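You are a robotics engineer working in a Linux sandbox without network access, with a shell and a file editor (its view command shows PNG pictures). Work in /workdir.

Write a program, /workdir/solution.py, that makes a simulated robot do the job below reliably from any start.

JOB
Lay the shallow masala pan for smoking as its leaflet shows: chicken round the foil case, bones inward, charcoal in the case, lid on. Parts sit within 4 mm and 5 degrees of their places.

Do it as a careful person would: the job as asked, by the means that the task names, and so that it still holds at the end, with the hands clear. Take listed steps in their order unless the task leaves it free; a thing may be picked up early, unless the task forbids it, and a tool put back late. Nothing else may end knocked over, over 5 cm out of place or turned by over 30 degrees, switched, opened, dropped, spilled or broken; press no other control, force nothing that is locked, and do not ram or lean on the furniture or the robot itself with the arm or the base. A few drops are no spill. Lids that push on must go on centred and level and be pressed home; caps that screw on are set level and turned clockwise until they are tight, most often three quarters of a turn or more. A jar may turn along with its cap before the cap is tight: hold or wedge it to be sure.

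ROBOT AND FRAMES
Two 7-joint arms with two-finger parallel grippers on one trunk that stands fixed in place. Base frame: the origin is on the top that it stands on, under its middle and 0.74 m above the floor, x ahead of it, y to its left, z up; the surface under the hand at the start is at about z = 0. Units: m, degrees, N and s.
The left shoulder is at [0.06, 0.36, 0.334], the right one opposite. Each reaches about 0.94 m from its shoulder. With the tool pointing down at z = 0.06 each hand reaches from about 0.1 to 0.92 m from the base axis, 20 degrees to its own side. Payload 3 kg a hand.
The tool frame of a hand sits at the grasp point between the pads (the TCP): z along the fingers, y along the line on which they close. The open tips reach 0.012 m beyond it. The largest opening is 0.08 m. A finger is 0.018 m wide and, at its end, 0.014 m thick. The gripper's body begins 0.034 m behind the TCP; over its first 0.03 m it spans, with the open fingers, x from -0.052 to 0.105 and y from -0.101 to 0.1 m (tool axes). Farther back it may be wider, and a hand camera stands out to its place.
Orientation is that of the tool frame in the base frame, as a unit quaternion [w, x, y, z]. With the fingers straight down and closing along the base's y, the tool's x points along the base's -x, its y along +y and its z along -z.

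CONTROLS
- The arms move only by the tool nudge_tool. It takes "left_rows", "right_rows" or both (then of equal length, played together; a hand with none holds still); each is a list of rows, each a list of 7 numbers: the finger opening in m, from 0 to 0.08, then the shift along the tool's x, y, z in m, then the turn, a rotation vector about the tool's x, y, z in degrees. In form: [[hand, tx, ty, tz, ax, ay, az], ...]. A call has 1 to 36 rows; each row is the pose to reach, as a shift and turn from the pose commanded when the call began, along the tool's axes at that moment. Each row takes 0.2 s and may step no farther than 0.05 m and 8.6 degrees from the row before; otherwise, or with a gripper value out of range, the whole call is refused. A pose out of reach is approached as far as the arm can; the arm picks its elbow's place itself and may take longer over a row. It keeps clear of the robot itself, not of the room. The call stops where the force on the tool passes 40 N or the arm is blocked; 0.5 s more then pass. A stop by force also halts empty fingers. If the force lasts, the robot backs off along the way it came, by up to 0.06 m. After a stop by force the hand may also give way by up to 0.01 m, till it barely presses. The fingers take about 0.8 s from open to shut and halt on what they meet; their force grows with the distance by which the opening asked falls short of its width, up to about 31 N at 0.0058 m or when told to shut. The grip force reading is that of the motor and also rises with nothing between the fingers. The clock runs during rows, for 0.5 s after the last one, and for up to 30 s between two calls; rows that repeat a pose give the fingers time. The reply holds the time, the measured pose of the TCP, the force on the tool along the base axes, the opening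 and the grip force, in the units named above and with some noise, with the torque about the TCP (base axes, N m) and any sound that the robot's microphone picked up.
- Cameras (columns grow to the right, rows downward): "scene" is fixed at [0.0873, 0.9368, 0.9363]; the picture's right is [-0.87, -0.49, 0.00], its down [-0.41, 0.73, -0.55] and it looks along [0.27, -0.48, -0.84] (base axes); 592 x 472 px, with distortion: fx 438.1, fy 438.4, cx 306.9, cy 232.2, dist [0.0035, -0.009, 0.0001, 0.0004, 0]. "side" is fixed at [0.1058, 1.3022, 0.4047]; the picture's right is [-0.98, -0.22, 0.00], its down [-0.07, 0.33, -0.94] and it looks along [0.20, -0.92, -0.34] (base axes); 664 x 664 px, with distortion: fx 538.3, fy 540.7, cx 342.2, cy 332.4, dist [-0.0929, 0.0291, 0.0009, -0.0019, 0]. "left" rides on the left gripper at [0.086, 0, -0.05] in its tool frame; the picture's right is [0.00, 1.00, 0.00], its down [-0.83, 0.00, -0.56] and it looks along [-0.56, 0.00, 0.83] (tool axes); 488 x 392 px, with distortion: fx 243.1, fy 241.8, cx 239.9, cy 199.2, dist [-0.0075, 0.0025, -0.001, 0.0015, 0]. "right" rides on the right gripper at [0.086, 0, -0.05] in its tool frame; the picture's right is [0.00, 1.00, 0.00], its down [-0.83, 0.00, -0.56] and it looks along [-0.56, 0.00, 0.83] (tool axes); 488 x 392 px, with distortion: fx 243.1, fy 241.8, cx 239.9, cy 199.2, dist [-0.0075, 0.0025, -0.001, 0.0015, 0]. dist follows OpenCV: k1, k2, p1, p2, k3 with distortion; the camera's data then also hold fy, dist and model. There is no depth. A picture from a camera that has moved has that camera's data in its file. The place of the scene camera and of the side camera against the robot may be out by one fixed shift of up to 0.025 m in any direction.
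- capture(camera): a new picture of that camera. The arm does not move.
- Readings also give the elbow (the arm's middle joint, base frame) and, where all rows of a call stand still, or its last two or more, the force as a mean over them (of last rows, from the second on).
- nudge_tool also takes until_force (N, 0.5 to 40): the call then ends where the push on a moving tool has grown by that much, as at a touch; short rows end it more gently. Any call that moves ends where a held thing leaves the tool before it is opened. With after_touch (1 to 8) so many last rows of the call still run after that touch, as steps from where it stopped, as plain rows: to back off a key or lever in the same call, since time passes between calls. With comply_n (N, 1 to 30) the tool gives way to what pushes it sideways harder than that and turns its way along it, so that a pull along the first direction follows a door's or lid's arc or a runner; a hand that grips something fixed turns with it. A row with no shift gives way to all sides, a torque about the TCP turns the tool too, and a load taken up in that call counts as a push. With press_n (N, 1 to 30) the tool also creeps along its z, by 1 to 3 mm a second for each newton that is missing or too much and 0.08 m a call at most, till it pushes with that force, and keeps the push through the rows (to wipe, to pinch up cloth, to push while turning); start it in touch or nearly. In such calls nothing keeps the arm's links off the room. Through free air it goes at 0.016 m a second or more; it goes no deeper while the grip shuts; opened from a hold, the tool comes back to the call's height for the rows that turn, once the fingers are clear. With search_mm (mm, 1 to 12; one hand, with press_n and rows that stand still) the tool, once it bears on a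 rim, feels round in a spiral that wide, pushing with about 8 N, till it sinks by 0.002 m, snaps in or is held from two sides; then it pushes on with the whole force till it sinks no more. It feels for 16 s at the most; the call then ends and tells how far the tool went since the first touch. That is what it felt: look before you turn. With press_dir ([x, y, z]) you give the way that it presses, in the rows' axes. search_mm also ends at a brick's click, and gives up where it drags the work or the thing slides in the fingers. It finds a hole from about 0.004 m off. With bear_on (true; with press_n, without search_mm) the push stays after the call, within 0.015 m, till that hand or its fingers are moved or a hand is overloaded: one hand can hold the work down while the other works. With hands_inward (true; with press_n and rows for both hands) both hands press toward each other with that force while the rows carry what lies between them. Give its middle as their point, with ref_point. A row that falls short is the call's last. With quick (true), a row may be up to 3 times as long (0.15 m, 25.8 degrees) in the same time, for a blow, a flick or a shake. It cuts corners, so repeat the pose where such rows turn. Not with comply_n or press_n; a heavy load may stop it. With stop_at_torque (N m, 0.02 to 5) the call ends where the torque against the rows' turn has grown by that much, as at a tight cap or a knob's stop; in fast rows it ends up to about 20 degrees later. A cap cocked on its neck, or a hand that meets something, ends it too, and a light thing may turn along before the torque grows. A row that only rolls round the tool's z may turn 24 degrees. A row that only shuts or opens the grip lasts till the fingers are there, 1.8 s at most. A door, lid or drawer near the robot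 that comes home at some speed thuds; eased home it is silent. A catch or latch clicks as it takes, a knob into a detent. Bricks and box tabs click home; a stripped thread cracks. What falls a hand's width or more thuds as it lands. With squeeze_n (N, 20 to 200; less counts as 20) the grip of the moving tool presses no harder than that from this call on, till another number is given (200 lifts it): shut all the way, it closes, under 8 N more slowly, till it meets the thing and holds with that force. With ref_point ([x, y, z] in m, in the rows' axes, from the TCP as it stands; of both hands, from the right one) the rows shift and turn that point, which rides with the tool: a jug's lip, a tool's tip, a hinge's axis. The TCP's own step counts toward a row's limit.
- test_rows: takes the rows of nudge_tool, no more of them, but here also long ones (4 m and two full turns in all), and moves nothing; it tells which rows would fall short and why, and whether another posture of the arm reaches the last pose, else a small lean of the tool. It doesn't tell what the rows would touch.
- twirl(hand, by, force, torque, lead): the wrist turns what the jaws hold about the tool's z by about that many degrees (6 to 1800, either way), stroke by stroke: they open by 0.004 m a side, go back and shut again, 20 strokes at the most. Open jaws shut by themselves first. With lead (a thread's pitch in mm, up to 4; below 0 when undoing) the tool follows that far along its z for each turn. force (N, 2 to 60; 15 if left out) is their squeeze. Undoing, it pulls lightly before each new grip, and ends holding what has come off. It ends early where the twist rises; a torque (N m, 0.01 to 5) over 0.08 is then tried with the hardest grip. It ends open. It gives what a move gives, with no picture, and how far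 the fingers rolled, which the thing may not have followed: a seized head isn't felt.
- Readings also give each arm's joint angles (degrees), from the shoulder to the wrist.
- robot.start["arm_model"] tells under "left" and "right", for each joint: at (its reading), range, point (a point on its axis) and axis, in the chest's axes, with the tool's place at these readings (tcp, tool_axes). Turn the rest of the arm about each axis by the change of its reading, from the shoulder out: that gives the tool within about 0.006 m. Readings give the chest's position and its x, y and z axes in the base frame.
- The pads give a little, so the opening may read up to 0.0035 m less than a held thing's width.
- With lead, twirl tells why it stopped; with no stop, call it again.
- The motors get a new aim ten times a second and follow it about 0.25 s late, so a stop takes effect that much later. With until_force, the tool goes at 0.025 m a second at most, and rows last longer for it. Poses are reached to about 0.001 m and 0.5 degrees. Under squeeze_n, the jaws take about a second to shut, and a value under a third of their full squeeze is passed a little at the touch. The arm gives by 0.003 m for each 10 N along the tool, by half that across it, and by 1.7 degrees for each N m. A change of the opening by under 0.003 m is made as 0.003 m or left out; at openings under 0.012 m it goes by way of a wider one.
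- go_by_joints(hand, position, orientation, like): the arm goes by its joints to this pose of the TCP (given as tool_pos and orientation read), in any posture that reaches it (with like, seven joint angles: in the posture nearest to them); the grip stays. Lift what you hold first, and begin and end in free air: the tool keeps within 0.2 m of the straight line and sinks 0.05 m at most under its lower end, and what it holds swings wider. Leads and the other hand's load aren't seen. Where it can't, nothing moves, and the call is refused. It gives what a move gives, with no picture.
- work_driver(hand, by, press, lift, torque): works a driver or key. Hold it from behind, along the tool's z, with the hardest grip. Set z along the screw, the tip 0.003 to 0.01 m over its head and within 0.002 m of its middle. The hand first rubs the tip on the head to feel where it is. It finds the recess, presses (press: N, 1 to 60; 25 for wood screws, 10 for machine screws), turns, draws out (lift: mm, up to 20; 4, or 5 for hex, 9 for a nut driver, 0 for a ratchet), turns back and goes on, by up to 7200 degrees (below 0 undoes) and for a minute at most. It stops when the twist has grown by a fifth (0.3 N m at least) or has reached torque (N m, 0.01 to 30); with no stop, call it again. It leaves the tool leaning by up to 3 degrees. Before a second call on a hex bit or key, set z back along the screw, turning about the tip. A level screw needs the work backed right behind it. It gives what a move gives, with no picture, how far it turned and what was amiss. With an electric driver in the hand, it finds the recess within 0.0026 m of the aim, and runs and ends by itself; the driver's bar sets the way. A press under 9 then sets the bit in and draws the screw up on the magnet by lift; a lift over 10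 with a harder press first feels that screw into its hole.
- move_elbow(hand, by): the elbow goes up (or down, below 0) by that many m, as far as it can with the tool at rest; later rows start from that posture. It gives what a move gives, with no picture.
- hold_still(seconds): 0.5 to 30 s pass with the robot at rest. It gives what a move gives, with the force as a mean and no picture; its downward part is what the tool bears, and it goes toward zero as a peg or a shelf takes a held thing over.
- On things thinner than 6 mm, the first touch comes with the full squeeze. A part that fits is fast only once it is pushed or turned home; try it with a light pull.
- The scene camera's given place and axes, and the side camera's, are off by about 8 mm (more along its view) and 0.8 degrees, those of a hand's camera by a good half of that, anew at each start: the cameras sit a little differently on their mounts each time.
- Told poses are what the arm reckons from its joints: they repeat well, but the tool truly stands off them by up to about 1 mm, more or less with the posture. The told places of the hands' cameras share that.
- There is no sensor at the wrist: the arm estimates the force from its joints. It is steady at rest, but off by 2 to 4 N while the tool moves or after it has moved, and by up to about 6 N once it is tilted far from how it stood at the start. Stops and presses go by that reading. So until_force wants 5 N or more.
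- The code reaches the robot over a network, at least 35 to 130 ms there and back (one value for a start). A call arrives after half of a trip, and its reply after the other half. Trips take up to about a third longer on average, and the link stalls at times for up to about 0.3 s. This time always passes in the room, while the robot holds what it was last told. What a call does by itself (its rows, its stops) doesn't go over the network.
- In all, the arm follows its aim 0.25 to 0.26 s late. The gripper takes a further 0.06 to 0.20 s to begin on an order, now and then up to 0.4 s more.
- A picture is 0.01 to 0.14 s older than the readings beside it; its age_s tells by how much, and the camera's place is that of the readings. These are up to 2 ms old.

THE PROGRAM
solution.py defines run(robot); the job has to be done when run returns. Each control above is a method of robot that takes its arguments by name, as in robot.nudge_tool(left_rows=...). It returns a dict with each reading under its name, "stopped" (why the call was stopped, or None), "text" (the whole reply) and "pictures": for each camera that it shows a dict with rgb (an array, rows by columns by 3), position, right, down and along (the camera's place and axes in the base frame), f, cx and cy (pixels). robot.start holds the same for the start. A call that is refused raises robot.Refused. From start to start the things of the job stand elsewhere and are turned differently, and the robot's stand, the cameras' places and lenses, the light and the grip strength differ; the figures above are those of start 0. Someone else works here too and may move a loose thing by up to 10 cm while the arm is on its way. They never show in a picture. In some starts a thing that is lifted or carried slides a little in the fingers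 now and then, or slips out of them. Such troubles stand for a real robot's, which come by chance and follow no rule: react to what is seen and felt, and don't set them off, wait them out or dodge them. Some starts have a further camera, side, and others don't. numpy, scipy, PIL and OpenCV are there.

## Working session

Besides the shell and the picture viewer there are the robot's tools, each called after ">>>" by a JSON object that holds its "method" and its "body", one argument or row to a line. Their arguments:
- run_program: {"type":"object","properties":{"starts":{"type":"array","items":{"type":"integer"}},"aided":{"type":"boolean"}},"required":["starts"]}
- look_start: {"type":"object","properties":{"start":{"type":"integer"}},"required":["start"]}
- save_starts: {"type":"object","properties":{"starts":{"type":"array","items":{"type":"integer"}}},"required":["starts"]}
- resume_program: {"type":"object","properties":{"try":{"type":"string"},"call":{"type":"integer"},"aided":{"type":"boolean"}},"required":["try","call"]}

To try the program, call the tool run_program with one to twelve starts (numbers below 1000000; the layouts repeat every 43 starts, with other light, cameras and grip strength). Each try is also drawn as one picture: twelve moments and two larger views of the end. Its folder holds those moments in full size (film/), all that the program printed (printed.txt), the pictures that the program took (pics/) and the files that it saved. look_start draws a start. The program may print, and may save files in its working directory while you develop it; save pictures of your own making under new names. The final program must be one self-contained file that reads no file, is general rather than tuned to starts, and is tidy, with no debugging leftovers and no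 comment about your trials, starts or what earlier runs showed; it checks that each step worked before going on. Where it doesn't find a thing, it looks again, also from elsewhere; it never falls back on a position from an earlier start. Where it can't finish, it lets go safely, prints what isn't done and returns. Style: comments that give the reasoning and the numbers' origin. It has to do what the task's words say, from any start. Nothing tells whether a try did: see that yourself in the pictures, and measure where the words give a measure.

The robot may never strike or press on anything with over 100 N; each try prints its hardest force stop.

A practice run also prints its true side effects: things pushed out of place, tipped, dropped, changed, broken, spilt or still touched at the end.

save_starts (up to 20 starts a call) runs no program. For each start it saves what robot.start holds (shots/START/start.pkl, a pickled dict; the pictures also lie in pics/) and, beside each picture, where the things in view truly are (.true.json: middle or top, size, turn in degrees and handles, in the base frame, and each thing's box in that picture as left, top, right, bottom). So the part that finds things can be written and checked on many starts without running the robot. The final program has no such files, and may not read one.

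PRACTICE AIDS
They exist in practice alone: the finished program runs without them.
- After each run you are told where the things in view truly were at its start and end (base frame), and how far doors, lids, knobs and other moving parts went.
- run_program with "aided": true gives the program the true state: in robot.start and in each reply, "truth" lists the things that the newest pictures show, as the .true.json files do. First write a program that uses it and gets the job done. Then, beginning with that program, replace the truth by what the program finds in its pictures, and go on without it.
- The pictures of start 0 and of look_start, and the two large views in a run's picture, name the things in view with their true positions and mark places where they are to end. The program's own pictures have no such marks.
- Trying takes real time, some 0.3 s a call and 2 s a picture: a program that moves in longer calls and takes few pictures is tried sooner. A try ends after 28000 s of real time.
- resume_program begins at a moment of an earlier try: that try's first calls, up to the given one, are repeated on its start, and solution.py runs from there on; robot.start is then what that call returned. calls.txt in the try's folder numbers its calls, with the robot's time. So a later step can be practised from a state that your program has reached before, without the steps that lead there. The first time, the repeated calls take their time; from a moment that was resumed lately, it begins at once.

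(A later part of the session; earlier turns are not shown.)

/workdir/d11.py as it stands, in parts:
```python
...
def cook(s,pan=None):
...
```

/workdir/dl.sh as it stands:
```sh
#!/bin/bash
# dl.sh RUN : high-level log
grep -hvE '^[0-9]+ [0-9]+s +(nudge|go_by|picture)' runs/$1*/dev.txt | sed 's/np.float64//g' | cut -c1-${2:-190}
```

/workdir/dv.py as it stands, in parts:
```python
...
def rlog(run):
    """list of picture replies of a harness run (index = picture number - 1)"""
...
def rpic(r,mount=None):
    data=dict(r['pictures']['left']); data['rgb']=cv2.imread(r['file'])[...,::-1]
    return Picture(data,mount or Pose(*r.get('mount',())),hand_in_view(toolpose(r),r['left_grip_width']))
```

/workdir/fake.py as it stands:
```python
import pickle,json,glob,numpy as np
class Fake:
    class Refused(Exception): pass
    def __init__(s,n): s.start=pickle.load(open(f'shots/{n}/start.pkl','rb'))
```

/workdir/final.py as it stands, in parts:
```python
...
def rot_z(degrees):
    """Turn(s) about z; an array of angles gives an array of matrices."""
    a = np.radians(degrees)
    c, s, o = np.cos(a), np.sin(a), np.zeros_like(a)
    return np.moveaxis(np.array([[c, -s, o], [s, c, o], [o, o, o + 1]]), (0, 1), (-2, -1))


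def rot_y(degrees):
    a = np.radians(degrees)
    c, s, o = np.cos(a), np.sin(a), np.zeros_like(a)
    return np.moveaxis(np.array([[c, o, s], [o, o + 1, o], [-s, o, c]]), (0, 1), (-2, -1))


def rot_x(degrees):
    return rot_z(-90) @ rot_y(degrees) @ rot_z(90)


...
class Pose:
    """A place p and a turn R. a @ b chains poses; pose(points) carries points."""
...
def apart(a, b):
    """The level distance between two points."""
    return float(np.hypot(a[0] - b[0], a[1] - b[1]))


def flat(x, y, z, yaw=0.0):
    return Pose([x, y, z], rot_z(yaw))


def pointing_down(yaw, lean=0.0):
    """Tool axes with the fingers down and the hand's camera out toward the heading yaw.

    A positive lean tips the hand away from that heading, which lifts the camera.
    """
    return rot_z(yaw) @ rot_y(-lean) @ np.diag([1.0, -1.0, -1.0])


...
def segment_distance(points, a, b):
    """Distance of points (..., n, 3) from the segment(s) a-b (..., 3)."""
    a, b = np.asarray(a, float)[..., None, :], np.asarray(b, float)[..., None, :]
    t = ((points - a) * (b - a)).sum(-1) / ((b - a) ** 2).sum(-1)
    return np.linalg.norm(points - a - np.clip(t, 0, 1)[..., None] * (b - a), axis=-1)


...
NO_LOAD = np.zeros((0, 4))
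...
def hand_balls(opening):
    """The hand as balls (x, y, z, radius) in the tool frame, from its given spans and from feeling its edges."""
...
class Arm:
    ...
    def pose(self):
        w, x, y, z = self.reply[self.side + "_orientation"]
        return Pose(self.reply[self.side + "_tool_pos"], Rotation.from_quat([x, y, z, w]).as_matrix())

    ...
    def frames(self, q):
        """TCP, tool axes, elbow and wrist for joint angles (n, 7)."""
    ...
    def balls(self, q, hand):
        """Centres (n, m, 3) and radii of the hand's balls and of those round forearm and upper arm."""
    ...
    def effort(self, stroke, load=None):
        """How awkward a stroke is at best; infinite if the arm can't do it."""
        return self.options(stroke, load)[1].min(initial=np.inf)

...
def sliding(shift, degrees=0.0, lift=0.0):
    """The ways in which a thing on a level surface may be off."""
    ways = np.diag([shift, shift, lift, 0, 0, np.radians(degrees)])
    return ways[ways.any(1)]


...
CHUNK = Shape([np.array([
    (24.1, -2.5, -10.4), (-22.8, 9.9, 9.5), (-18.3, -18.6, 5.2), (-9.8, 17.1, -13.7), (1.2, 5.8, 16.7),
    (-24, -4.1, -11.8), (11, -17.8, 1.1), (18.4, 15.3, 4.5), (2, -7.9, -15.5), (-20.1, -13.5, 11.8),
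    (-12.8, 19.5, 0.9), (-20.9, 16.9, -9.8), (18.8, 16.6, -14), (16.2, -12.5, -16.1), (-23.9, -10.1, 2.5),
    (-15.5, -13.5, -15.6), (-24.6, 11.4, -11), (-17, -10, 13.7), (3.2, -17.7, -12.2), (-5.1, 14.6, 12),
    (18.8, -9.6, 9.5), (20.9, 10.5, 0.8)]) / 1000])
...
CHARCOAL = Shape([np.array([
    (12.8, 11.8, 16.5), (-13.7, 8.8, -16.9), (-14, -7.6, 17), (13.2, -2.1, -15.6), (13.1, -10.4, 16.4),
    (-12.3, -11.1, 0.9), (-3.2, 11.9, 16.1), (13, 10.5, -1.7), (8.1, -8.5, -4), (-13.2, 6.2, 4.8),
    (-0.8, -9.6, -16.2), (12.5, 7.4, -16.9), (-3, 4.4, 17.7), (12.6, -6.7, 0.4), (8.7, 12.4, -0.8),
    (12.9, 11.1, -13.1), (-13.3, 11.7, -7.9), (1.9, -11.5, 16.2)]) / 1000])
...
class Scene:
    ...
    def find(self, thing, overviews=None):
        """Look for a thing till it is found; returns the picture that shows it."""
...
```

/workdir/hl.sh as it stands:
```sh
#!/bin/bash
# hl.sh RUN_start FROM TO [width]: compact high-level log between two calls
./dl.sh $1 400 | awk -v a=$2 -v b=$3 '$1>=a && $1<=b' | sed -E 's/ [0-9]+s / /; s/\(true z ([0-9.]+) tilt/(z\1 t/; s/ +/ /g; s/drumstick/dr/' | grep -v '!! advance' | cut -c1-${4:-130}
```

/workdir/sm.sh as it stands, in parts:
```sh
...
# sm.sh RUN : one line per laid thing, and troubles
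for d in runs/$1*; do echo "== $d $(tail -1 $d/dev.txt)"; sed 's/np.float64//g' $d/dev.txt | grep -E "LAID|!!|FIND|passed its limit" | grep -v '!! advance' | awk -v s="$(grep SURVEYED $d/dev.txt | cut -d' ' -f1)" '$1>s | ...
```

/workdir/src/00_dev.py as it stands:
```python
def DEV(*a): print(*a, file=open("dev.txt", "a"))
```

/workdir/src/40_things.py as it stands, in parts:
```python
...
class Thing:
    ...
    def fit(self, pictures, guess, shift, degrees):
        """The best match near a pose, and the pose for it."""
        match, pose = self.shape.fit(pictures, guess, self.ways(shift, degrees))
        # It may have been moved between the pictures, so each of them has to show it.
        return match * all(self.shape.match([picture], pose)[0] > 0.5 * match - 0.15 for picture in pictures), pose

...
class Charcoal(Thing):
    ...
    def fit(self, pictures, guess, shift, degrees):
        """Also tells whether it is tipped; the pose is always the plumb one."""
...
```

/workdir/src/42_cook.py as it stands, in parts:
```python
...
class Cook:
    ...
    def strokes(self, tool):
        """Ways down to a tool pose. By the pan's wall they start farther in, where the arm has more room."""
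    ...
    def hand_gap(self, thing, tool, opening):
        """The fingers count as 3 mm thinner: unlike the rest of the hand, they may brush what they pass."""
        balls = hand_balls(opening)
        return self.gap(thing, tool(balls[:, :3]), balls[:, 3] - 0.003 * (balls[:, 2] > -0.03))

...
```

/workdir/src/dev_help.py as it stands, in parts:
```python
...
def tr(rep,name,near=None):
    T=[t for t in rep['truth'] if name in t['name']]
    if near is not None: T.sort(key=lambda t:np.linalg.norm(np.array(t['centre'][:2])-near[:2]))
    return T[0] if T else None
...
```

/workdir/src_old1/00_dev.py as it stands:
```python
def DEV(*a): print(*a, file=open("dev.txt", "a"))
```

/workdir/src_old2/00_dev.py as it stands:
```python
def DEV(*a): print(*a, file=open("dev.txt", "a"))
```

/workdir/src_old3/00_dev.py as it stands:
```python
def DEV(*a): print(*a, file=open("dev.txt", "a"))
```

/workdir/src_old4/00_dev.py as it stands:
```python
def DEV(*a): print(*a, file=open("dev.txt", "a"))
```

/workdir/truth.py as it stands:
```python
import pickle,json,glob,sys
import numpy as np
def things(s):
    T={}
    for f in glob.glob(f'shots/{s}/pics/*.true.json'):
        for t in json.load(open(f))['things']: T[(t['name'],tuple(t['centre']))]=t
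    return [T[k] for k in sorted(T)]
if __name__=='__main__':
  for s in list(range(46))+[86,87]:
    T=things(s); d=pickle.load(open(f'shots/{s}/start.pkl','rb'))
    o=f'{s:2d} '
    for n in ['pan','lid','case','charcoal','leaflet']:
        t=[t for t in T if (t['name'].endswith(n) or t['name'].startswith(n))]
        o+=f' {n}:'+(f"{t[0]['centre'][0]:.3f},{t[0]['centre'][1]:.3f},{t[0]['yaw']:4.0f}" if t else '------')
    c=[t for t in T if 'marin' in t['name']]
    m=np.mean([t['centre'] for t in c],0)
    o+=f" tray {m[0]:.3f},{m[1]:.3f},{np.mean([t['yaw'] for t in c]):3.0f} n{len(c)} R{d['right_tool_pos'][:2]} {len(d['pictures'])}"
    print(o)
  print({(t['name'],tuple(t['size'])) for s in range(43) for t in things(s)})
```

View /workdir/v/a.png

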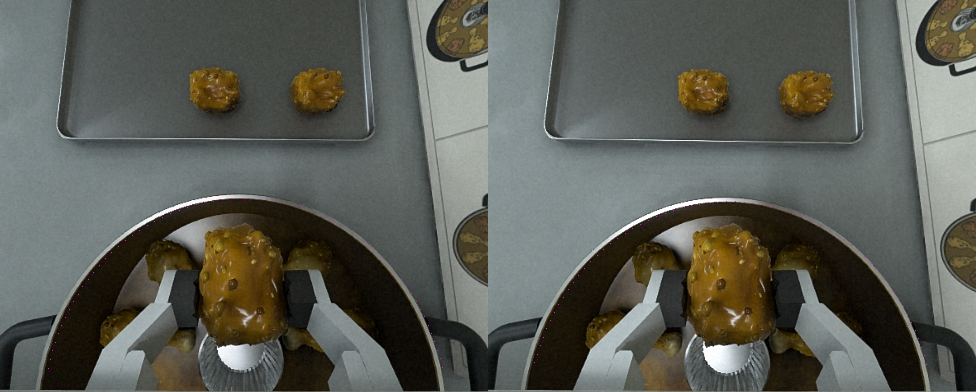

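```bash
cd /workdir && ./hl.sh 052_start1043 141 232; grep -E "^(14[7-9]|15[0-9]|16[0-9]|17[0-5]) " runs/052_start1043/dev.txt | grep -E "nudge|go_by" | sed -E 's/ [0-9]+s +/ /; s/\[[-0-9]+, [-0-9, ]+\] //' | cut -c1-130
```

```text
141 see dr [1.03] [0.3749 0.4766 0.0235] yaw 8.8 tilt 0 ERR -0.1 0.6 yaw 0.8 (z0.0230 t 0)
141 LAID dr seen [0.3 0.6 0. ] [-0. -0. -0.5] TRUE [ 1.2 -0. -0.5] yaw -1 tilt 0
141 LAY dr
141 TAKE dr [0.36 0.799 0.02 ] yaw -4 lean 42 width 0.029 cost 5
150 see dr [1.09] [0.362 0.8001 0.0195] yaw -3.9 tilt 0 ERR 1.0 0.1 yaw 0.1 (z0.0190 t 0)
152 see dr [1.13] [0.3615 0.8005 0.0195] yaw -3.9 tilt 0 ERR 0.5 0.5 yaw 0.1 (z0.0190 t 0)
157 SET dr [-0.049 0.058 0.024] 130
160 REFUSED go_by_joints it found no way there; nothing moved
164 check pan True 1.68 [-0.4 0.6 0. ] [0.2998 0.4642 0. ] yaw -0.8 tilt 0 ERR 0.8 0.2 yaw 0.2 (z0.0380 t 0)
171 !! set_down the hand was held up match 1.68
172 FIND dr
172 FIND pan
175 confirm pan True [0.18, 2.23, 1.19] [0.2991 0.464 0. ] yaw -0.8 tilt 0 ERR 0.1 -0.0 yaw 0.2 (z0.0380 t 0)
182 confirm dr False [0.25, 0.22, 0.32] [0.39 0.3947 0.0235] yaw -79.5 tilt 0 ERR 15.0 -81.3 yaw -87.5 (z0.0230 t 0)
186 confirm dr True [0.33, 0.47, 0.86] [0.2519 0.5214 0.0235] yaw 129.9 tilt 0 ERR -1.1 -0.6 yaw -0.1 (z0.0230 t 0)
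186 TAKE dr [0.252 0.521 0.024] yaw 132 lean 42 width 0.029 cost 95
188 REFUSED go_by_joints it found no way there; nothing moved
191 test left hand would fall short: row 1, 2, 3, 4, 5 (row 1: the arm would meet the robot's body; short by 0.025 m and 0.0 degre
201 see dr [0.81] [0.2527 0.5218 0.0235] yaw 129.1 tilt 0 ERR -0.3 -0.2 yaw -0.9 (z0.0230 t 0)
203 see dr [0.9] [0.2525 0.5216 0.0235] yaw 129.8 tilt 0 ERR -0.5 -0.4 yaw -0.2 (z0.0230 t 0)
204 LAY dr
204 TAKE dr [0.259 0.739 0.02 ] yaw -8 lean 42 width 0.029 cost 8
211 see dr [1.19] [0.2594 0.7389 0.0195] yaw -7.7 tilt 0 ERR 1.4 -0.1 yaw 0.3 (z0.0190 t 0)
213 see dr [1.18] [0.2589 0.7392 0.0195] yaw -7.8 tilt 0 ERR 0.9 0.2 yaw 0.2 (z0.0190 t 0)
218 SET dr [-0.026 -0.071 0.024] -110
223 check pan True 1.70 [ 0.4 -1. 0. ] [0.2994 0.4632 0. ] yaw -0.8 tilt 0 ERR 0.4 -0.8 yaw 0.2 (z0.0380 t 0)
231 see dr [0.94] [0.2714 0.3892 0.0235] yaw -109.2 tilt 0 ERR 0.4 -1.8 yaw -0.2 (z0.0230 t 0)
231 LAID dr seen [3.5 0.1 0. ] [-0. -0. 1.6] TRUE [ 0.3 0.2 -0.5] yaw 2 tilt 0
231 TAKE dr [0.271 0.389 0.024] yaw -111 lean 42 width 0.029 cost 43
147 go_by [0.3571, 0.8004, 0.1212] [-1.1, 1.2, -1.0] 0.0423   
148 nudge [0.3581, 0.7995, 0.1214] [-1.2, 3.3, -1.8] 0.0423   
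151 nudge [0.3587, 0.8006, 0.061] [-0.3, 1.8, -0.1] 0.0423   
153 nudge [0.3585, 0.8006, 0.062] [-2.2, 2.2, -0.3] 0.0423   
154 nudge [0.3586, 0.8007, 0.0289] [-2.6, 2.6, -0.5] 0.0423  {'until_force': 9} 
155 nudge [0.3583, 0.8006, 0.0215] [-3.0, 1.0, 0.4] 0.0423  {'until_force': 7} 
156 nudge [0.3582, 0.8007, 0.0215] [-2.1, 1.2, 0.7] 0.0294   
157 nudge [0.3582, 0.8004, 0.1215] [-0.4, 1.9, -1.1] 0.0294   
158 go_by [0.3859, 0.6563, 0.133] [-2.2, -0.4, 0.4] 0.0294   
159 go_by [0.2967, 0.6089, 0.1348] [0.4, -2.2, 2.2] 0.0294   
160 REFUSED go_by_joints it found no way there; nothing moved
161 nudge [0.2856, 0.4811, 0.1257] [0.4, -0.2, 4.2] 0.0294   
162 nudge [0.2856, 0.4813, 0.1256] [0.1, -0.4, 4.4] 0.0294   
165 nudge [0.2552, 0.5185, 0.0644] [0.6, -2.1, 4.2] 0.0294   
166 nudge [0.2536, 0.5202, 0.0337] [-0.5, -0.8, 5.7] 0.0294  {'until_force': 9} 
167 nudge [0.2541, 0.5203, 0.0258] [0.3, 0.3, 5.2] 0.0294  {'until_force': 7} 
168 nudge [0.2542, 0.5203, 0.0257] [0.3, 1.0, 4.0] 0.0374   
169 nudge [0.2558, 0.5186, 0.0652] [0.0, 0.6, 3.9] 0.0374   
171 nudge [0.2558, 0.519, 0.0652] [0.5, -1.5, 3.8] 0.0374 STOPPED stopped in row 2 (left hand): the arm was blocked (arm near the 
172 nudge [0.2555, 0.5186, 0.1306] [-0.2, -1.9, 3.8] 0.0374   
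173 go_by [0.3002, 0.4641, 0.248] [0.3, -0.3, 2.8] 0.0374   
174 nudge [0.3013, 0.4648, 0.2468] [-0.6, -0.6, 3.3] 0.0374   
```

```bash
cd /workdir && ./hl.sh 052_start1038 131 207;  grep -E "^(13[7-9]|14[0-9]|15[0-9]) " runs/052_start1038/dev.txt | grep -E "nudge|go_by" | sed -E 's/ [0-9]+s +/ /; s/\[[-0-9]+, [-0-9, ]+\] //' | cut -c1-130
```

```text
131 see dr [0.98] [0.3857 0.5202 0.0235] yaw 12.6 tilt 0 ERR -0.3 -0.8 yaw -0.4 (z0.0230 t 0)
131 LAID dr seen [-0.1 -0.2 0. ] [ 0. 0. -1.6] TRUE [ 0.7 -0.8 -0.5] yaw -2 tilt 0
131 LAY dr
131 TAKE dr [0.342 0.873 0.02 ] yaw 4 lean 42 width 0.029 cost 4
138 see dr [1.06] [0.3434 0.8737 0.0195] yaw 4.6 tilt 0 ERR 2.4 -0.3 yaw -0.4 (z0.0190 t 0)
140 see dr [1.07] [0.3429 0.8734 0.0195] yaw 4.9 tilt 0 ERR 1.9 -0.6 yaw -0.1 (z0.0190 t 0)
145 SET dr [-0.049 0.058 0.024] 130
152 check pan True 1.79 [-0.6 0.4 0. ] [0.312 0.5022 0. ] yaw 4.2 tilt 0 ERR 0.0 0.2 yaw -0.8 (z0.0380 t 0)
155 !! set_down something is in the way match 1.79
158 FIND dr
158 FIND pan
162 confirm pan True [0.21, 2.11, 1.14] [0.3108 0.5025 0. ] yaw 4.4 tilt 0 ERR -0.2 -0.5 yaw -0.6 (z0.0380 t 0)
168 confirm dr True [0.88, 0.39, 0.8] [0.2584 0.5574 0.0235] yaw 134.0 tilt 0 ERR -0.6 -0.6 yaw -0.0 (z0.0230 t 0)
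168 TAKE dr [0.258 0.557 0.024] yaw 136 lean 42 width 0.029 cost 51
173 see dr [0.98] [0.2578 0.5594 0.0235] yaw 133.2 tilt 0 ERR -1.2 1.4 yaw -0.8 (z0.0230 t 0)
175 see dr [0.95] [0.2592 0.5578 0.0235] yaw 133.8 tilt 0 ERR 0.2 -0.2 yaw -0.2 (z0.0230 t 0)
176 LAY dr
176 TAKE dr [0.439 0.881 0.02 ] yaw 10 lean 42 width 0.029 cost 5
185 see dr [1.01] [0.4414 0.8814 0.0195] yaw 7.6 tilt 0 ERR 2.4 -0.6 yaw -1.4 (z0.0190 t 0)
187 see dr [1.04] [0.4407 0.8814 0.0195] yaw 8.7 tilt 0 ERR 1.7 -0.6 yaw -0.3 (z0.0190 t 0)
192 SET dr [-0.026 -0.071 0.024] -110
198 check pan True 2.03 [-0.1 -0.7 0. ] [0.3107 0.502 0. ] yaw 4.4 tilt 0 ERR -0.3 -1.0 yaw -0.6 (z0.0380 t 0)
206 see dr [0.98] [0.2881 0.4288 0.0235] yaw -103.5 tilt 0 ERR -0.9 -0.2 yaw 0.5 (z0.0230 t 0)
206 LAID dr seen [ 0.9 -2.1 0. ] [-0. 0. 2.1] TRUE [ 0.5 -2.4 -0.5] yaw 1 tilt 0
206 LAY dr
206 TAKE dr [0.25 0.798 0.02 ] yaw 1 lean 35 width 0.029 cost 6
139 nudge [0.3398, 0.8739, 0.062] [-0.7, -0.3, 0.6] 0.0433   
141 nudge [0.3406, 0.8729, 0.0608] [-1.6, 0.4, 0.3] 0.0433   
142 nudge [0.3398, 0.8735, 0.0297] [-1.1, -0.1, 1.1] 0.0433  {'until_force': 9} 
143 nudge [0.3392, 0.8727, 0.0209] [0.0, -1.2, -0.7] 0.0433  {'until_force': 7} 
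144 nudge [0.3394, 0.8726, 0.021] [0.0, -1.3, -0.6] 0.0289   
145 nudge [0.34, 0.8735, 0.1209] [-2.6, 0.6, -1.5] 0.0289   
146 go_by [0.462, 0.7342, 0.2273] [-1.5, 1.9, -0.9] 0.0289   
147 go_by [0.4879, 0.579, 0.23] [-1.3, 2.9, 0.1] 0.0281   
148 go_by [0.4219, 0.4973, 0.1663] [0.0, -0.3, -4.6] 0.0272   
149 go_by [0.2967, 0.518, 0.125] [-0.6, -1.8, -5.3] 0.0272   
150 nudge [0.2972, 0.5176, 0.1246] [-0.9, -2.6, -4.4] 0.0272   
153 nudge [0.263, 0.5526, 0.0653] [-2.6, -1.7, -0.9] 0.0272   
154 nudge [0.2634, 0.5535, 0.0341] [1.2, -3.8, -1.5] 0.0271 STOPPED stopped in row 7 (left hand): the force on the tool changed by
155 nudge [0.2632, 0.5532, 0.0336] [1.8, -3.8, -4.2] 0.0271 STOPPED stopped in row 2 (left hand): the force on the tool changed by
156 nudge [0.263, 0.5532, 0.0332] [1.4, -2.2, -4.6] 0.0269 STOPPED stopped in row 2 (left hand): the force on the tool changed by 
157 nudge [0.2618, 0.5536, 0.0329] [-1.6, -0.7, -4.9] 0.036   
158 nudge [0.2627, 0.5535, 0.1306] [-1.8, -0.6, -3.7] 0.036   
159 go_by [0.2903, 0.5334, 0.1782] [-0.1, -0.7, -2.6] 0.036   
```

```bash
cd /workdir && ./hl.sh 052_start1044 0 1000 | grep -E "chunk" | head -24; ./hl.sh 052_start1044 464 545 | grep -v "pan\|tray"; cat > m4.py <<'EOF'
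from dv import *
import collections
for run in sys.argv[1:]:
    L=rlog(run); R=[]
    for a,b in zip(L[1:],L[2:]):
        if not (a['tag']==b['tag'] and a['tag'] in('approach','set_down/withdraw')): continue
        ks=[t for t in b['truth'] if 'thigh' in t['name'] and apart(t['centre'],b['left_tool_pos'])<0.06 and apart(t['centre'],a['left_tool_pos'])<0.06 and min(apart(t['centre'],a['left_tool_pos']),apart(t['centre'],b['left_tool_pos']))<0.02]
        if not ks or abs(abs(a['left_tool_pos'][2]-b['left_tool_pos'][2])-0.06)>0.01: continue
        k=ks[0]; P=[rpic(a),rpic(b)]
        m=[CHUNK.fit(P,flat(*k['centre'],k['yaw']+d),sliding(0.004,8))[0] for d in (0,180)]
        R.append('%s%.2f/%.2f'%('P' if k['centre'][2]>0.022 else 't',*m))
    print(run,' '.join(R[:12]))
EOF
python3 m4.py 052_start1044 052_start1043 052_start1038 052_start1061 052_start1045 051_start1036
```

```text
87 spot chunk [0.2071 0.6875 0.0201] yaw 177.5 tilt 0 ERR -1.9 2.5 yaw -167.5 (z0.0200 t 0)
87 spot chunk [0.3067 0.6681 0.0201] yaw -10.4 tilt 0 ERR 0.7 1.1 yaw 0.6 (z0.0200 t 0)
87 spot chunk [0.4025 0.6503 0.0201] yaw -7.2 tilt 0 ERR 0.5 1.3 yaw -0.2 (z0.0200 t 0)
300 LAY chunk
300 TAKE chunk [0.207 0.688 0.02 ] yaw 177 lean 35 width 0.037 cost 30
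307 see chunk [0.85] [0.2071 0.6858 0.0201] yaw 174.0 tilt 0 ERR -1.9 0.8 yaw -171.0 (z0.0200 t 0)
309 see chunk [0.76] [0.2081 0.6852 0.0201] yaw 176.3 tilt 0 ERR -0.9 0.2 yaw -168.7 (z0.0200 t 0)
314 SET chunk [0. 0.084 0.024] 90
331 see chunk [0.56] [0.3348 0.5291 0.0241] yaw 95.0 tilt 0 ERR 0.8 1.1 yaw -170.0 (z0.0240 t 0)
331 LAID chunk seen [0.8 0.3 0. ] [ 0. -0. 4.7] TRUE [-1. 1. -0.1] yaw 175 tilt 0
331 TAKE chunk [0.335 0.529 0.024] yaw 91 lean 42 width 0.037 cost 60
335 see chunk [0.73] [0.3346 0.5302 0.0241] yaw 92.4 tilt 0 ERR 0.6 2.2 yaw -172.6 (z0.0240 t 0)
337 see chunk [0.67] [0.3344 0.5292 0.0241] yaw 93.5 tilt 0 ERR 0.4 1.2 yaw -171.5 (z0.0240 t 0)
342 SET chunk [0. 0.084 0.024] 90
353 see chunk [0.56] [0.3368 0.5292 0.0241] yaw 85.3 tilt 0 ERR 1.8 2.2 yaw -177.7 (z0.0240 t 0)
353 LAID chunk seen [ 0.7 -1.6 0. ] [-0. -0. -5.] TRUE [-2. 0. -0.1] yaw 173 tilt 0
353 TAKE chunk [0.337 0.529 0.024] yaw 87 lean 42 width 0.037 cost 54
357 see chunk [0.65] [0.3364 0.529 0.0241] yaw 92.6 tilt 0 ERR 1.4 2.0 yaw -170.4 (z0.0240 t 0)
359 see chunk [0.58] [0.3355 0.5287 0.0241] yaw 91.3 tilt 0 ERR 0.5 1.7 yaw -171.7 (z0.0240 t 0)
360 LAY chunk
360 TAKE chunk [0.307 0.668 0.02 ] yaw -10 lean 42 width 0.037 cost 15
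371 see chunk [1.29] [0.3077 0.6671 0.0201] yaw -10.1 tilt 0 ERR 1.7 0.1 yaw 0.9 (z0.0200 t 0)
373 see chunk [1.21] [0.3069 0.6671 0.0201] yaw -10.7 tilt 0 ERR 0.9 0.1 yaw 0.3 (z0.0200 t 0)
378 SET chunk [-0.073 -0.042 0.024] -150
464 see chunk [0.6] [0.4083 0.4016 0.0241] yaw -28.9 tilt 0 ERR 0.3 -0.4 yaw 1.1 (z0.0240 t 0)
464 see chunk [0.87] [0.2635 0.4021 0.0241] yaw -149.6 tilt 0 ERR -0.5 -0.9 yaw 0.4 (z0.0240 t 0)
464 !! see it is not where it was match 0.44
464 FIND chunk
475 confirm chunk False [0.44, 0.52, 0.48] [0.5102 0.452 0.0241] yaw 94.1 tilt 0 ERR 102.2 50.0 yaw 124.1 (z0.0240 t 0)
478 confirm chunk True [0.48, 0.45, 0.53] [0.3345 0.5271 0.0241] yaw -96.4 tilt 0 ERR -0.5 0.1 yaw 0.6 (z0.0240 t 0)
478 TAKE chunk [0.335 0.527 0.024] yaw -96 lean 42 width 0.037 cost inf
484 see chunk [0.97] [0.3358 0.5266 0.0241] yaw -98.3 tilt 0 ERR 0.8 -0.4 yaw -1.3 (z0.0240 t 0)
486 see chunk [0.83] [0.3358 0.5277 0.0241] yaw -98.3 tilt 0 ERR 0.8 0.7 yaw -1.3 (z0.0240 t 0)
487 MISPLACED chunk
487 LAY chunk
491 TAKE dr [0.384 0.503 0.024] yaw 50 lean 35 width 0.029 cost 46
498 see dr [0.84] [0.3847 0.5024 0.0235] yaw 49.7 tilt 0 ERR 0.7 -0.6 yaw -0.3 (z0.0230 t 0)
500 see dr [0.79] [0.3844 0.502 0.0235] yaw 49.7 tilt 0 ERR 0.4 -1.0 yaw -0.3 (z0.0230 t 0)
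503 !! take the hand was held up match 0.79
504 FIND dr
518 confirm dr True [0.54, 0.24, 0.61] [0.3846 0.5029 0.0235] yaw 50.6 tilt 0 ERR 0.6 -0.1 yaw 0.6 (z0.0230 t 0)
521 TAKE dr [0.289 0.501 0.024] yaw 130 lean 35 width 0.029 cost 158
527 see dr [0.58] [0.2885 0.5009 0.0235] yaw 130.5 tilt 0 ERR 1.5 -0.1 yaw 0.5 (z0.0230 t 0)
529 see dr [0.67] [0.2885 0.5005 0.0235] yaw 130.3 tilt 0 ERR 1.5 -0.5 yaw 0.3 (z0.0230 t 0)
532 !! take the hand was held up match 0.67
533 FIND dr
542 confirm dr True [0.31, 0.33, 0.67] [0.2879 0.5004 0.0235] yaw 130.7 tilt 0 ERR 0.9 -0.6 yaw 0.7 (z0.0230 t 0)
545 TAKE foil case [0.336 0.444 0.008] yaw -179 lean 20 width 0.062 cost 13
052_start1044 t1.13/0.70 P0.87/0.56 P0.94/0.67 P0.88/0.60 P0.87/0.58 t1.21/0.85 P0.94/0.58 t0.88/0.64 t0.93/0.64 t1.20/0.86 P1.01/0.74
052_start1043 t1.24/0.80 P1.11/0.66 P1.07/0.63 P1.09/0.58 t1.18/0.86 P1.02/0.58 t0.94/0.69 t0.95/0.69 t1.26/0.83 P1.10/0.78
052_start1038 t1.28/0.83 P1.17/0.66 t1.13/0.82 P1.01/0.66 t1.25/0.82 P1.16/0.82
052_start1061 t1.23/0.86 P0.96/0.65 t1.14/0.71 t1.19/0.68 t1.20/0.87 P1.02/0.64 t1.36/0.97 t1.52/0.99 t1.19/0.87 P1.04/0.71
052_start1045 t1.29/0.83 P1.14/0.66 t0.95/0.75 t0.95/0.71 t1.29/0.83 P1.04/0.61 t0.95/0.77 t0.94/0.73 t1.27/0.85 P1.08/0.76
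051_start1036 t1.25/0.73 P1.04/0.66 t0.85/0.68 t0.89/0.65 t1.19/0.76 P0.90/0.52 t0.91/0.68 t0.86/0.62 t1.26/0.68 P1.10/0.65
```

```bash
cd /workdir && grep -E "^(49[89]|50[0-4]|52[7-9]|53[0-3]) " runs/052_start1044/dev.txt | grep -E "nudge|go_by" | sed -E 's/ [0-9]+s +/ /; s/\[[-0-9]+, [-0-9, ]+\] //' | cut -c1-110; ./hl.sh 052_start1043 570 645 | grep -v "pan\|tray";  grep -E "^(58[4-9]|59[0-9]|60[0-5]) " runs/052_start1043/dev.txt | grep -E "nudge|go_by" | sed -E 's/ [0-9]+s +/ /; s/\[[-0-9]+, [-0-9, ]+\] //' | cut -c1-110
```

```text
499 nudge [0.3809, 0.4974, 0.066] [3.0, -1.4, 0.4] 0.037   
501 nudge [0.3802, 0.4968, 0.065] [2.8, -0.1, 1.6] 0.037   
502 nudge [0.3824, 0.4995, 0.0331] [3.0, -1.1, 2.1] 0.037  {'until_force': 9} 
503 nudge [0.3822, 0.4989, 0.0304] [2.4, -0.6, 2.5] 0.0369 STOPPED stopped in row 3 (left hand): the force on 
504 nudge [0.3806, 0.4993, 0.1294] [2.4, 1.1, 2.2] 0.037   
528 nudge [0.2932, 0.4962, 0.0658] [3.7, 0.4, 1.8] 0.037   
530 nudge [0.2919, 0.4952, 0.0659] [3.7, 0.7, 2.5] 0.037   
531 nudge [0.2917, 0.498, 0.0338] [0.4, -1.0, 4.9] 0.0367  {'until_force': 9} 
532 nudge [0.2904, 0.4979, 0.0328] [1.1, 0.6, 3.8] 0.037 STOPPED stopped in row 2 (left hand): the force on th
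533 nudge [0.2907, 0.498, 0.1296] [2.1, -0.6, -0.3] 0.037   
570 see charcoal [1.81, 1.19, 1.06] [0.3592 0.7905 0.0161] yaw 1.0 tilt 92 ERR 0.2 -0.5 yaw 4.0 (z0.0160 t 92)
570 STAGED charcoal seen [ 0. -0. -0.3] [ 0. 4.9 -0.2]
578 TAKE charcoal [0.359 0.79 0.016] yaw 91 lean 54 width 0.026 cost 6
585 see charcoal [1.38, 1.38, 1.89] [0.3595 0.7915 0.0161] yaw -3.7 tilt 92 ERR 0.5 0.5 yaw -0.7 (z0.0160 t 92)
587 see charcoal [1.38, 1.89, 1.74] [0.3587 0.7912 0.0161] yaw -4.0 tilt 92 ERR -0.3 0.2 yaw -1.0 (z0.0160 t 92)
600 !! set_down something is in the way match 1.74
603 FIND charcoal
613 confirm charcoal True [1.34, 1.1, 2.01] [0.3542 0.7908 0.0209] yaw 88.0 tilt 0 ERR -0.8 -0.2 yaw 1.0 (z0.0210 t 0)
613 TAKE charcoal [0.354 0.791 0.021] yaw -92 lean 22 width 0.023 cost 3
620 see charcoal [2.21, 2.19, 1.73] [0.3554 0.7897 0.0209] yaw 87.1 tilt 0 ERR 0.4 -1.3 yaw 0.1 (z0.0210 t 0)
622 see charcoal [2.08, 2.08, 1.7] [0.3553 0.7906 0.0209] yaw 86.7 tilt 0 ERR 0.3 -0.4 yaw -0.3 (z0.0210 t 0)
627 SET charcoal [0. 0. 0.028] 0
636 RIGHT charcoal
643 see charcoal [1.05, 1.03, 0.77] [0.3 0.4597 0.0279] yaw -0.3 tilt 0 ERR 0.0 -1.3 yaw -0.3 (z0.0280 t 0)
643 LAID charcoal seen [ 1.4 -1.2 -0. ] [ 0. -0. 0.4] TRUE [ 2. -1. 0.1] yaw 1 tilt 0
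643 INSPECT
586 nudge [0.3591, 0.7791, 0.0622] [-0.6, 2.4, 3.7] 0.0409   
588 nudge [0.3571, 0.7795, 0.0636] [-1.7, 1.9, 3.7] 0.0409   
589 nudge [0.3578, 0.7793, 0.0315] [-0.1, 1.3, 5.6] 0.0409  {'until_force': 9} 
590 nudge [0.3581, 0.7792, 0.0227] [-1.5, 1.7, 3.9] 0.0409  {'until_force': 7} 
591 nudge [0.3579, 0.7793, 0.0225] [-1.6, 1.9, 4.0] 0.0262   
592 nudge [0.358, 0.7796, 0.1228] [-2.3, 1.3, 3.3] 0.0262   
593 go_by [0.3962, 0.7761, 0.1376] [-0.8, -0.9, 2.3] 0.0262   
594 go_by [0.4766, 0.8045, 0.2289] [-1.3, 1.0, 0.9] 0.0262   
595 go_by [0.352, 0.7905, 0.1325] [-1.9, 1.0, -0.1] 0.0262   
596 nudge [0.3522, 0.7906, 0.1323] [-2.8, 0.3, -0.3] 0.0262   
598 nudge [0.3521, 0.7901, 0.0724] [-0.4, 2.7, 0.5] 0.0262   
599 nudge [0.3517, 0.791, 0.0416] [-2.4, 2.1, 0.7] 0.0262  {'until_force': 9} 
600 nudge [0.3521, 0.7908, 0.039] [-3.5, 0.4, 0.7] 0.0262 STOPPED stopped in row 3 (left hand): the force on t
601 nudge [0.352, 0.791, 0.0387] [-2.2, 0.6, -0.8] 0.0262 STOPPED stopped in row 2 (left hand): the force on t
602 nudge [0.3521, 0.791, 0.0387] [-2.1, 0.4, -0.6] 0.0353   
603 nudge [0.3519, 0.7909, 0.1298] [-2.1, 2.0, -1.1] 0.0353   
604 go_by [0.3578, 0.7685, 0.1618] [-1.1, -0.7, 0.6] 0.0353   
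605 go_by [0.3563, 0.7305, 0.2442] [-1.3, 0.0, 2.4] 0.0353   
```

```bash
cd /workdir && ./hl.sh 052_start1064 640 1400 200 | grep -E "TAKE|test" | head -12; cat > m5.py <<'EOF'
from d11 import *
f=lambda v:int(min(999,v))
c=cook(32); S=c.scene; t=S.chicken[6]; print(t.pose.p,t.pose.yaw)
for o in S.chicken:
    if o is not t: o.pose=None
for yaw in range(0,360,15):
    r=[]
    for lean in (0,10,20,28,35,42,50,58):
        tool=Pose([*t.pose.p[:2],0.0225],pointing_down(t.pose.yaw+yaw,lean)); g=c.hand_gap(t,tool,0.05)
        r.append('%3d/%-3d'%(f(c.arm.effort(c.strokes(tool)[0],NO_LOAD)),min(99,1000*g)))
    print(yaw,' '.join(r))
EOF
python3 m5.py
```

```text
646 TAKE chunk [0.425 0.393 0.02 ] yaw 46 lean 42 width 0.037 cost 15
686 TAKE chunk [0.235 0.27 0.02 ] yaw -95 lean -35 width 0.047 cost 193
695 test left hand would fall short: row 1, 2, 3, 4, 5 (row 1: the arm would meet the robot's body; short by 0.021 m and 1.0 degrees; another posture of the arm reaches the last pose)
756 TAKE chunk [0.235 0.269 0.02 ] yaw 84 lean -20 width 0.047 cost 154
765 test left hand would fall short: row 1, 2, 3, 4 (row 1: the arm would meet the robot's body; short by 0.03 m and 0.0 degrees; no clear posture reaches the last pose from here; it does with the too
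814 TAKE chunk [0.236 0.269 0.02 ] yaw -97 lean 20 width 0.047 cost 137
834 test left hand would fall short: row 1, 2, 3, 4, 5 (row 1: the arm would meet the robot's body; short by 0.02 m and 0.0 degrees; no clear posture reaches the last pose from here; it does with the 
860 TAKE chunk [0.236 0.269 0.02 ] yaw 83 lean 35 width 0.047 cost 209
905 TAKE chunk [0.236 0.27 0.02 ] yaw -97 lean 20 width 0.047 cost 341
915 test left hand would fall short: row 1, 2, 3, 4, 5 (row 1: the arm would meet the robot's body; short by 0.02 m and 0.0 degrees; no clear posture reaches the last pose from here; it does with the 
961 TAKE chunk [0.236 0.269 0.02 ] yaw 83 lean -20 width 0.047 cost 334
982 test left hand would fall short: row 1, 2, 3, 4 (row 1: the arm would meet the robot's body; short by 0.03 m and 0.0 degrees; no clear posture reaches the last pose from here; it does with the too
[0.236 0.271 0.02 ] -4.0
0 999/9   999/9   999/8   999/8   999/8   999/8   999/9   999/1  
15 999/8   999/9   999/8   999/8   999/8   999/8   999/9   999/0  
30 999/8   999/7   999/7   999/7   999/8   999/8   999/8   999/0  
45 999/7   999/5   999/2   999/0   999/-3  999/-4  999/-5  999/-5 
60 999/15  999/12   86/4   157/-1  999/-7  999/-11 999/-14 212/-16
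75 999/21  104/21  131/13  999/4   999/-2  999/-8  125/-13  71/-18
90 999/24  124/24  999/23  999/18  179/10  115/3    60/-4   16/-19
105 999/21  143/21  999/22  214/19  118/11   66/3    15/-12  14/-29
120 999/15  163/15  999/16  142/16   88/7    35/1    14/-14  12/-28
135 999/11  170/11  999/11  125/11   69/11   16/3    12/-12   8/-29
150 999/10  999/9   999/9   120/9    64/9    14/2    11/-4    9/-19
165 999/9   999/9   999/8   126/4    71/-2   17/-8   12/-14   8/-18
180 999/9   166/9   999/4   140/-1   90/-7   40/-11  11/-14   8/-17
195 999/8   156/5   999/2   172/0   119/-3   69/-4   18/-5   11/-5 
210 999/8   142/7   999/7   999/7   153/8    92/8    35/9    14/9  
225 999/7   122/10  999/12  999/12  999/11  145/11   75/11   16/11 
240 999/15  125/15  132/15  163/15  999/16  999/15  134/15   76/15 
255 999/21   70/20  102/20  106/20  132/20  163/21  999/21  999/21 
270 999/14  135/24  193/23  999/23  999/23  999/23  999/24  999/22 
285 999/2   999/15  999/20  999/20  999/20  999/21  999/21  999/21 
300 999/-2  999/12  999/15  999/15  999/15  999/16  999/15  999/13 
315 999/2   999/11  999/12  999/12  999/11  999/11  999/10  999/3  
330 999/10  128/10  999/9   999/9   999/9   999/9   999/8   999/0  
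345 999/9   128/9   999/9   999/8   999/8   999/8   999/9   999/0  
```

```bash
cd /workdir && cat > m6.py <<'EOF'
from d11 import *
import re
c=cook(0); A=c.arm
def parts(q):
    q=np.array([q],float); hand=hand_balls(0.08); centres,radii=A.balls(q,hand); outer,r=centres[:,:-6],radii[:-6]
    cross=rot_z(A.sense*q[:,0])@np.array([0,0.065,0]); foot=A.shoulder*[1,1,0.1]; _,_,elbow,wrist=A.frames(q)
    P=[segment_distance(outer,A.shoulder*[1,1,0],A.shoulder)-0.075, segment_distance(outer,foot-[0.01,0,0],foot-[0.08,0,0])-0.10,segment_distance(outer,A.shoulder-cross,A.shoulder+cross)-0.07,segment_distance(outer,np.broadcast_to(A.shoulder,elbow.shape),elbow)-0.07]
    return [int(1000*(p-r).min()) for p in P]+[int((P[0]-r).argmin())-len(r)], int(1000*apart(wrist[0],A.shoulder)), int(1000*wrist[0][2])
ok=[];bad=[]
for f in sorted(glob.glob('runs/05[12]*/dev.txt'))+sorted(glob.glob('runs/043*/dev.txt')):
    last=None
    for l in open(f):
        m=re.search(r'(nudge|go_by) \[([^\]]*)\] \[([^\]]*)\]',l)
        if m:
            p=eval(m[2]); q=eval(m[3])
            if int(l.split()[0])>8:
                last=(p,q)
                if p[2]<0.05 and apart(p,A.shoulder)<0.27: ok.append((parts(q),q,p))
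        if 'meet the robot' in l or 'arm near the' in l: bad.append((parts(last[1]),last[1],last[0],l[l.find('row'):][:12],re.findall(r'short by [0-9.]+',l)))
seen=set()
for b in bad:
    k=tuple(np.round(np.array(b[1])/8))
    if k not in seen: seen.add(k); print('BAD',*b)
ok.sort(key=lambda o:min(o[0][0][:4])); seen=set(); n=0
for b in ok:
    k=tuple(np.round(np.array(b[1])/15))
    if k not in seen and n<10: seen.add(k); n+=1; print('ok ',*b)
EOF
python3 m6.py | cut -c1-170
```

```text
BAD ([17, 58, 19, 67, -6], 272, 298) (38, -54, -95, 163, 148, -24, -70) (0.2573, 0.4299, 0.1229) row 1, 2, 3, ['short by 0.02']
BAD ([16, 56, 19, 68, -6], 246, 318) (36, -68, -90, 168, 123, -32, -40) (0.2573, 0.4301, 0.1217) row 1, 2, 3, ['short by 0.02']
BAD ([17, 59, 19, 68, -6], 272, 294) (-142, 54, 84, 163, 148, -23, -69) (0.2578, 0.4302, 0.1211) row 1, 2, 3, ['short by 0.03']
BAD ([16, 59, 17, 67, -6], 262, 308) (-143, 58, 88, 165, 139, -25, -58) (0.2572, 0.4294, 0.1222) row 1, 2, 3, ['short by 0.02']
BAD ([15, 56, 18, 66, -6], 262, 308) (37, -58, -92, 165, 138, -26, -57) (0.2578, 0.4291, 0.1219) row 1, 2, 3, ['short by 0.02']
BAD ([18, 58, 20, 68, -6], 277, 292) (-142, 51, 83, 162, 153, -23, -76) (0.256, 0.4309, 0.1229) row 1, 2, 3, ['short by 0.021']
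BAD ([18, 57, 21, 69, -6], 257, 312) (37, -62, -91, 166, 131, -28, -49) (0.258, 0.4295, 0.1216) row 1, 2, 3, ['short by 0.02']
BAD ([19, 58, 20, 69, -6], 246, 322) (36, -69, -89, 168, 122, -33, -40) (0.2567, 0.4299, 0.1223) row 1, 2, 3, ['short by 0.02']
BAD ([13, 56, 15, 63, -6], 267, 301) (-141, 54, 86, 164, 146, -24, -66) (0.2577, 0.4271, 0.1226) row 1, 2, 3, ['short by 0.02']
BAD ([17, 59, 20, 69, -6], 267, 301) (38, -57, -94, 164, 142, -24, -62) (0.2579, 0.4299, 0.1211) row 1, 2, 3, ['short by 0.03']
BAD ([19, 58, 22, 70, -6], 277, 292) (-140, 52, 83, 162, 151, -23, -74) (0.2593, 0.4269, 0.1216) row 1, 2, 3, ['short by 0.02']
BAD ([73, 169, 23, 80, -3], 241, 285) (40, -43, -96, 168, -139, 21, -99) (0.3656, 0.474, 0.1245) row 1, 2, 3, ['short by 0.018']
BAD ([74, 177, 22, 81, -3], 268, 311) (43, -28, -88, 164, -152, 12, -71) (0.3659, 0.4746, 0.1246) row 1, 2, 3, ['short by 0.02']
BAD ([79, 81, 32, 90, -1], 239, 276) (-127, -12, 109, 168, -52, 36, -19) (0.2558, 0.519, 0.0652) row 2 (left  []
BAD ([90, 114, 61, 121, -32], 280, 334) (-109, 60, 93, 162, -76, 105, 2) (0.2858, 0.4806, 0.1248) row 1, 2, 3, ['short by 0.025']
BAD ([76, 175, 21, 82, -3], 252, 280) (90, 40, -81, 166, 140, 12, 108) (0.3418, 0.5114, 0.1258) row 1, 2, 3, ['short by 0.015']
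BAD ([78, 176, 22, 84, -3], 278, 303) (87, 31, -86, 162, 156, 6, 81) (0.3413, 0.511, 0.1262) row 1, 2, 3, ['short by 0.02']
BAD ([43, 73, 5, 57, -33], 212, 344) (97, -36, -62, 174, -58, 74, -183) (0.2359, 0.2713, 0.1243) row 1, 2, 3, ['short by 0.021']
BAD ([13, 58, 7, 56, -19], 230, 286) (-57, 0, 44, 170, -131, -26, 24) (0.2364, 0.2696, 0.1219) row 1, 2, 3, ['short by 0.03']
BAD ([19, 64, 12, 53, -6], 236, 288) (130, 0, -142, 169, -131, -26, -154) (0.2382, 0.2696, 0.1215) row 1 (left  []
BAD ([16, 61, 33, 50, -13], 237, 292) (-17, -1, 5, 169, -133, -26, -154) (0.2393, 0.2717, 0.123) row 1, 2, 3, ['short by 0.02']
BAD ([87, 115, 47, 106, -19], 261, 300) (-103, 0, 106, 165, -65, 90, 8) (0.271, 0.5334, 0.1902) row 1 (left  []
BAD ([13, 58, 7, 49, -6], 231, 289) (-55, -1, 43, 170, -131, -26, -156) (0.2357, 0.2679, 0.123) row 1, 2, 3, ['short by 0.02']
BAD ([23, 66, 9, 56, -6], 242, 289) (110, -1, -122, 168, -132, -26, -154) (0.2416, 0.2689, 0.1226) row 1 (left  []
BAD ([16, 61, 57, 59, -19], 236, 288) (-12, 0, 0, 169, -132, -26, 25) (0.2354, 0.2686, 0.1221) row 1, 2, 3, ['short by 0.03']
BAD ([27, 66, 9, 68, -19], 249, 294) (100, 0, -109, 167, -133, -25, 24) (0.2452, 0.2633, 0.123) row 2 (left  []
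BAD ([24, 66, 7, 66, -19], 248, 292) (96, -2, -104, 167, -135, -25, 27) (0.2446, 0.2634, 0.1225) row 2 (left  []
BAD ([65, 93, 34, 82, -19], 242, 288) (131, -1, -137, 168, -117, -21, 22) (0.2784, 0.2399, 0.1185) row 4 (left  []
BAD ([43, 77, 6, 57, -32], 212, 345) (96, -36, -61, 174, -59, 74, -5) (0.2378, 0.2722, 0.127) row 1, 2, 3, ['short by 0.022']
BAD ([14, 60, 23, 56, -19], 231, 289) (-40, -1, 27, 170, -131, -26, 25) (0.2361, 0.2699, 0.1231) row 1, 2, 3, ['short by 0.02']
BAD ([19, 63, 10, 53, -6], 236, 288) (126, 0, -138, 169, -131, -26, -155) (0.2362, 0.268, 0.1219) row 1, 2, 3, ['short by 0.026']
BAD ([18, 64, 41, 52, -6], 237, 292) (-8, -1, -4, 169, -132, -26, -154) (0.2359, 0.2686, 0.1229) row 1, 2, 3, ['short by 0.02']
BAD ([46, 77, 12, 63, -32], 218, 341) (-84, 31, 120, 173, -56, 71, -7) (0.2352, 0.275, 0.1219) row 1, 2, 3, ['short by 0.03']
BAD ([52, 145, 7, 57, -1], 211, 357) (-155, 41, 120, 174, -54, 44, -70) (0.3247, 0.4499, 0.1528) row 1, 2, 3, ['short by 0.009']
BAD ([58, 149, 10, 63, -1], 216, 359) (27, -43, -63, 173, -57, 46, -68) (0.3244, 0.4495, 0.1513) row 2, 3, 4, ['short by 0.018']
BAD ([63, 158, 16, 68, -1], 222, 361) (-164, 41, 118, 172, -55, 45, -79) (0.3086, 0.4984, 0.1523) row 1, 2, 3, ['short by 0.028']
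BAD ([63, 155, 15, 68, -1], 222, 360) (28, -42, -63, 172, -57, 46, -70) (0.3282, 0.4522, 0.1514) row 3, 4 (ro ['short by 0.006']
BAD ([58, 149, 11, 63, -1], 216, 359) (27, -42, -62, 173, -56, 46, -70) (0.327, 0.4522, 0.1524) row 3, 4 (ro ['short by 0.006']
BAD ([63, 154, 14, 68, -1], 222, 359) (28, -44, -65, 172, -58, 48, -74) (0.3266, 0.4574, 0.1521) row 3, 4 (ro ['short by 0.005']
BAD ([58, 156, 15, 63, -1], 216, 358) (22, -36, -56, 173, -49, 40, -82) (0.3287, 0.454, 0.1519) row 3, 4 (ro ['short by 0.008']
ok  ([40, 34, 18, 63, -1], 200, 247) (-79, -15, 127, 173, -27, 26, -198) (0.2338, 0.27, 0.0301)
ok  ([43, 32, 28, 68, -1], 203, 240) (-86, -17, 133, 172, -29, 25, -196) (0.2351, 0.2692, 0.023)
ok  ([57, 58, 33, 80, -1], 217, 244) (-118, -19, 126, 170, -16, 27, -26) (0.269, 0.4136, 0.0298)
ok  ([60, 62, 41, 85, -1], 220, 237) (-122, -21, 130, 169, -14, 25, -26) (0.2701, 0.4151, 0.0222)
ok  ([72, 64, 44, 90, -1], 232, 250) (31, 17, -53, 168, -59, 23, -15) (0.2599, 0.5148, 0.0329)
ok  ([75, 70, 46, 96, -1], 235, 244) (-137, -24, 122, 167, -46, 25, -20) (0.2536, 0.5202, 0.0337)
ok  ([49, 61, 51, 106, -9], 248, 245) (70, -35, -114, 165, -48, 53, 39) (0.2333, 0.425, 0.0374)
ok  ([75, 66, 51, 96, -1], 235, 243) (30, 20, -51, 167, -57, 21, -16) (0.2592, 0.515, 0.0257)
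ok  ([52, 61, 58, 111, -9], 251, 237) (72, -36, -117, 164, -49, 52, 40) (0.2342, 0.4257, 0.0297)
ok  ([72, 59, 82, 131, -20], 275, 236) (46, 35, -60, 160, 69, 70, -14) (0.2727, 0.3919, 0.026)
```

```bash
cd /workdir && cat > m7.py <<'EOF'
from dv import *
for run in sys.argv[1:]:
    L=rlog(run); R=[]
    for a,b in zip(L[1:],L[2:]):
        if not (a['tag']==b['tag']=='approach'): continue
        k=tr(b,'charcoal')
        if not k or apart(k['centre'],b['left_tool_pos'])>0.02 or abs(abs(a['left_tool_pos'][2]-b['left_tool_pos'][2])-0.06)>0.01: continue
        P=[rpic(a),rpic(b)]; pose=flat(*k['centre'],k['yaw'])@Pose(R=rot_x(92) if k['tilt']>45 else np.eye(3))
        m=[CHARCOAL.fit(P,pose@Pose(R=R_),sliding(0.004,8))[0] for R_ in (np.eye(3),rot_x(180),rot_y(180),rot_z(180))]
        R.append('t%d '%k['tilt']+'/'.join('%.2f'%v for v in m))
    print(run,' | '.join(R))
EOF
python3 m7.py 052_start1043 052_start1038 052_start1061 052_start1045 051_start1036 052_start1040; for d in runs/05[12]*; do grep "confirm charcoal True" $d/dev.txt | head -1 | sed -E 's/.*ERR//' | cut -c1-22; done | paste -sd'|'
```

```text
052_start1043 t92 1.20/1.10/0.75/0.67 | t92 1.74/1.33/1.48/1.26 | t0 2.07/1.41/0.98/0.93
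052_start1038 t92 1.59/1.40/1.15/1.00 | t92 1.83/1.64/1.57/1.56 | t7 1.79/1.21/0.76/0.88 | t0 1.81/1.32/0.82/0.89
052_start1061 t92 1.61/1.33/1.12/0.92 | t92 1.65/1.36/1.41/1.22 | t0 1.92/1.30/1.03/1.02
052_start1045 t92 1.54/1.30/1.07/0.89 | t92 1.83/1.41/1.49/1.29 | t7 1.77/1.11/0.87/0.99 | t0 2.13/1.45/1.13/1.00
051_start1036 t92 1.55/1.21/1.12/0.93 | t92 1.87/1.70/1.57/1.56 | t7 1.67/0.99/0.69/0.78 | t0 1.51/1.15/0.68/0.76
052_start1040 t92 1.64/1.21/1.18/0.96 | t92 1.99/1.79/1.79/1.73 | t7 1.90/1.41/0.88/0.95 | t0 2.05/1.47/0.91/0.97
 -2.0 -0.2 yaw 0.5 (tr| -0.1 1.7 yaw 0.2 (tru| -1.5 -1.1 yaw 1.0 (tr| -1.0 -0.0 yaw 0.8 (tr| -0.6 1.2 yaw -0.6 (tr| -1.7 0.6 yaw -1.5 (tr| -1.9 1.7 yaw -0.7 (tr| 0.1 0.3 yaw 1.0 (true| -1.0 -0.9 yaw 0.6 (tr| -0.2 0.3 yaw -0.6 (tr| -1.6 0.0 yaw 0.4 (tru| 1.1 -0.2 yaw -0.9 (tr| -1.6 0.5 yaw -0.3 (tr| -0.6 -0.5 yaw 0.1 (tr| -0.3 0.1 yaw 0.2 (tru| -1.2 0.5 yaw -0.3 (tr| -2.3 1.8 yaw -0.9 (tr| 0.3 0.2 yaw 0.6 (true
```

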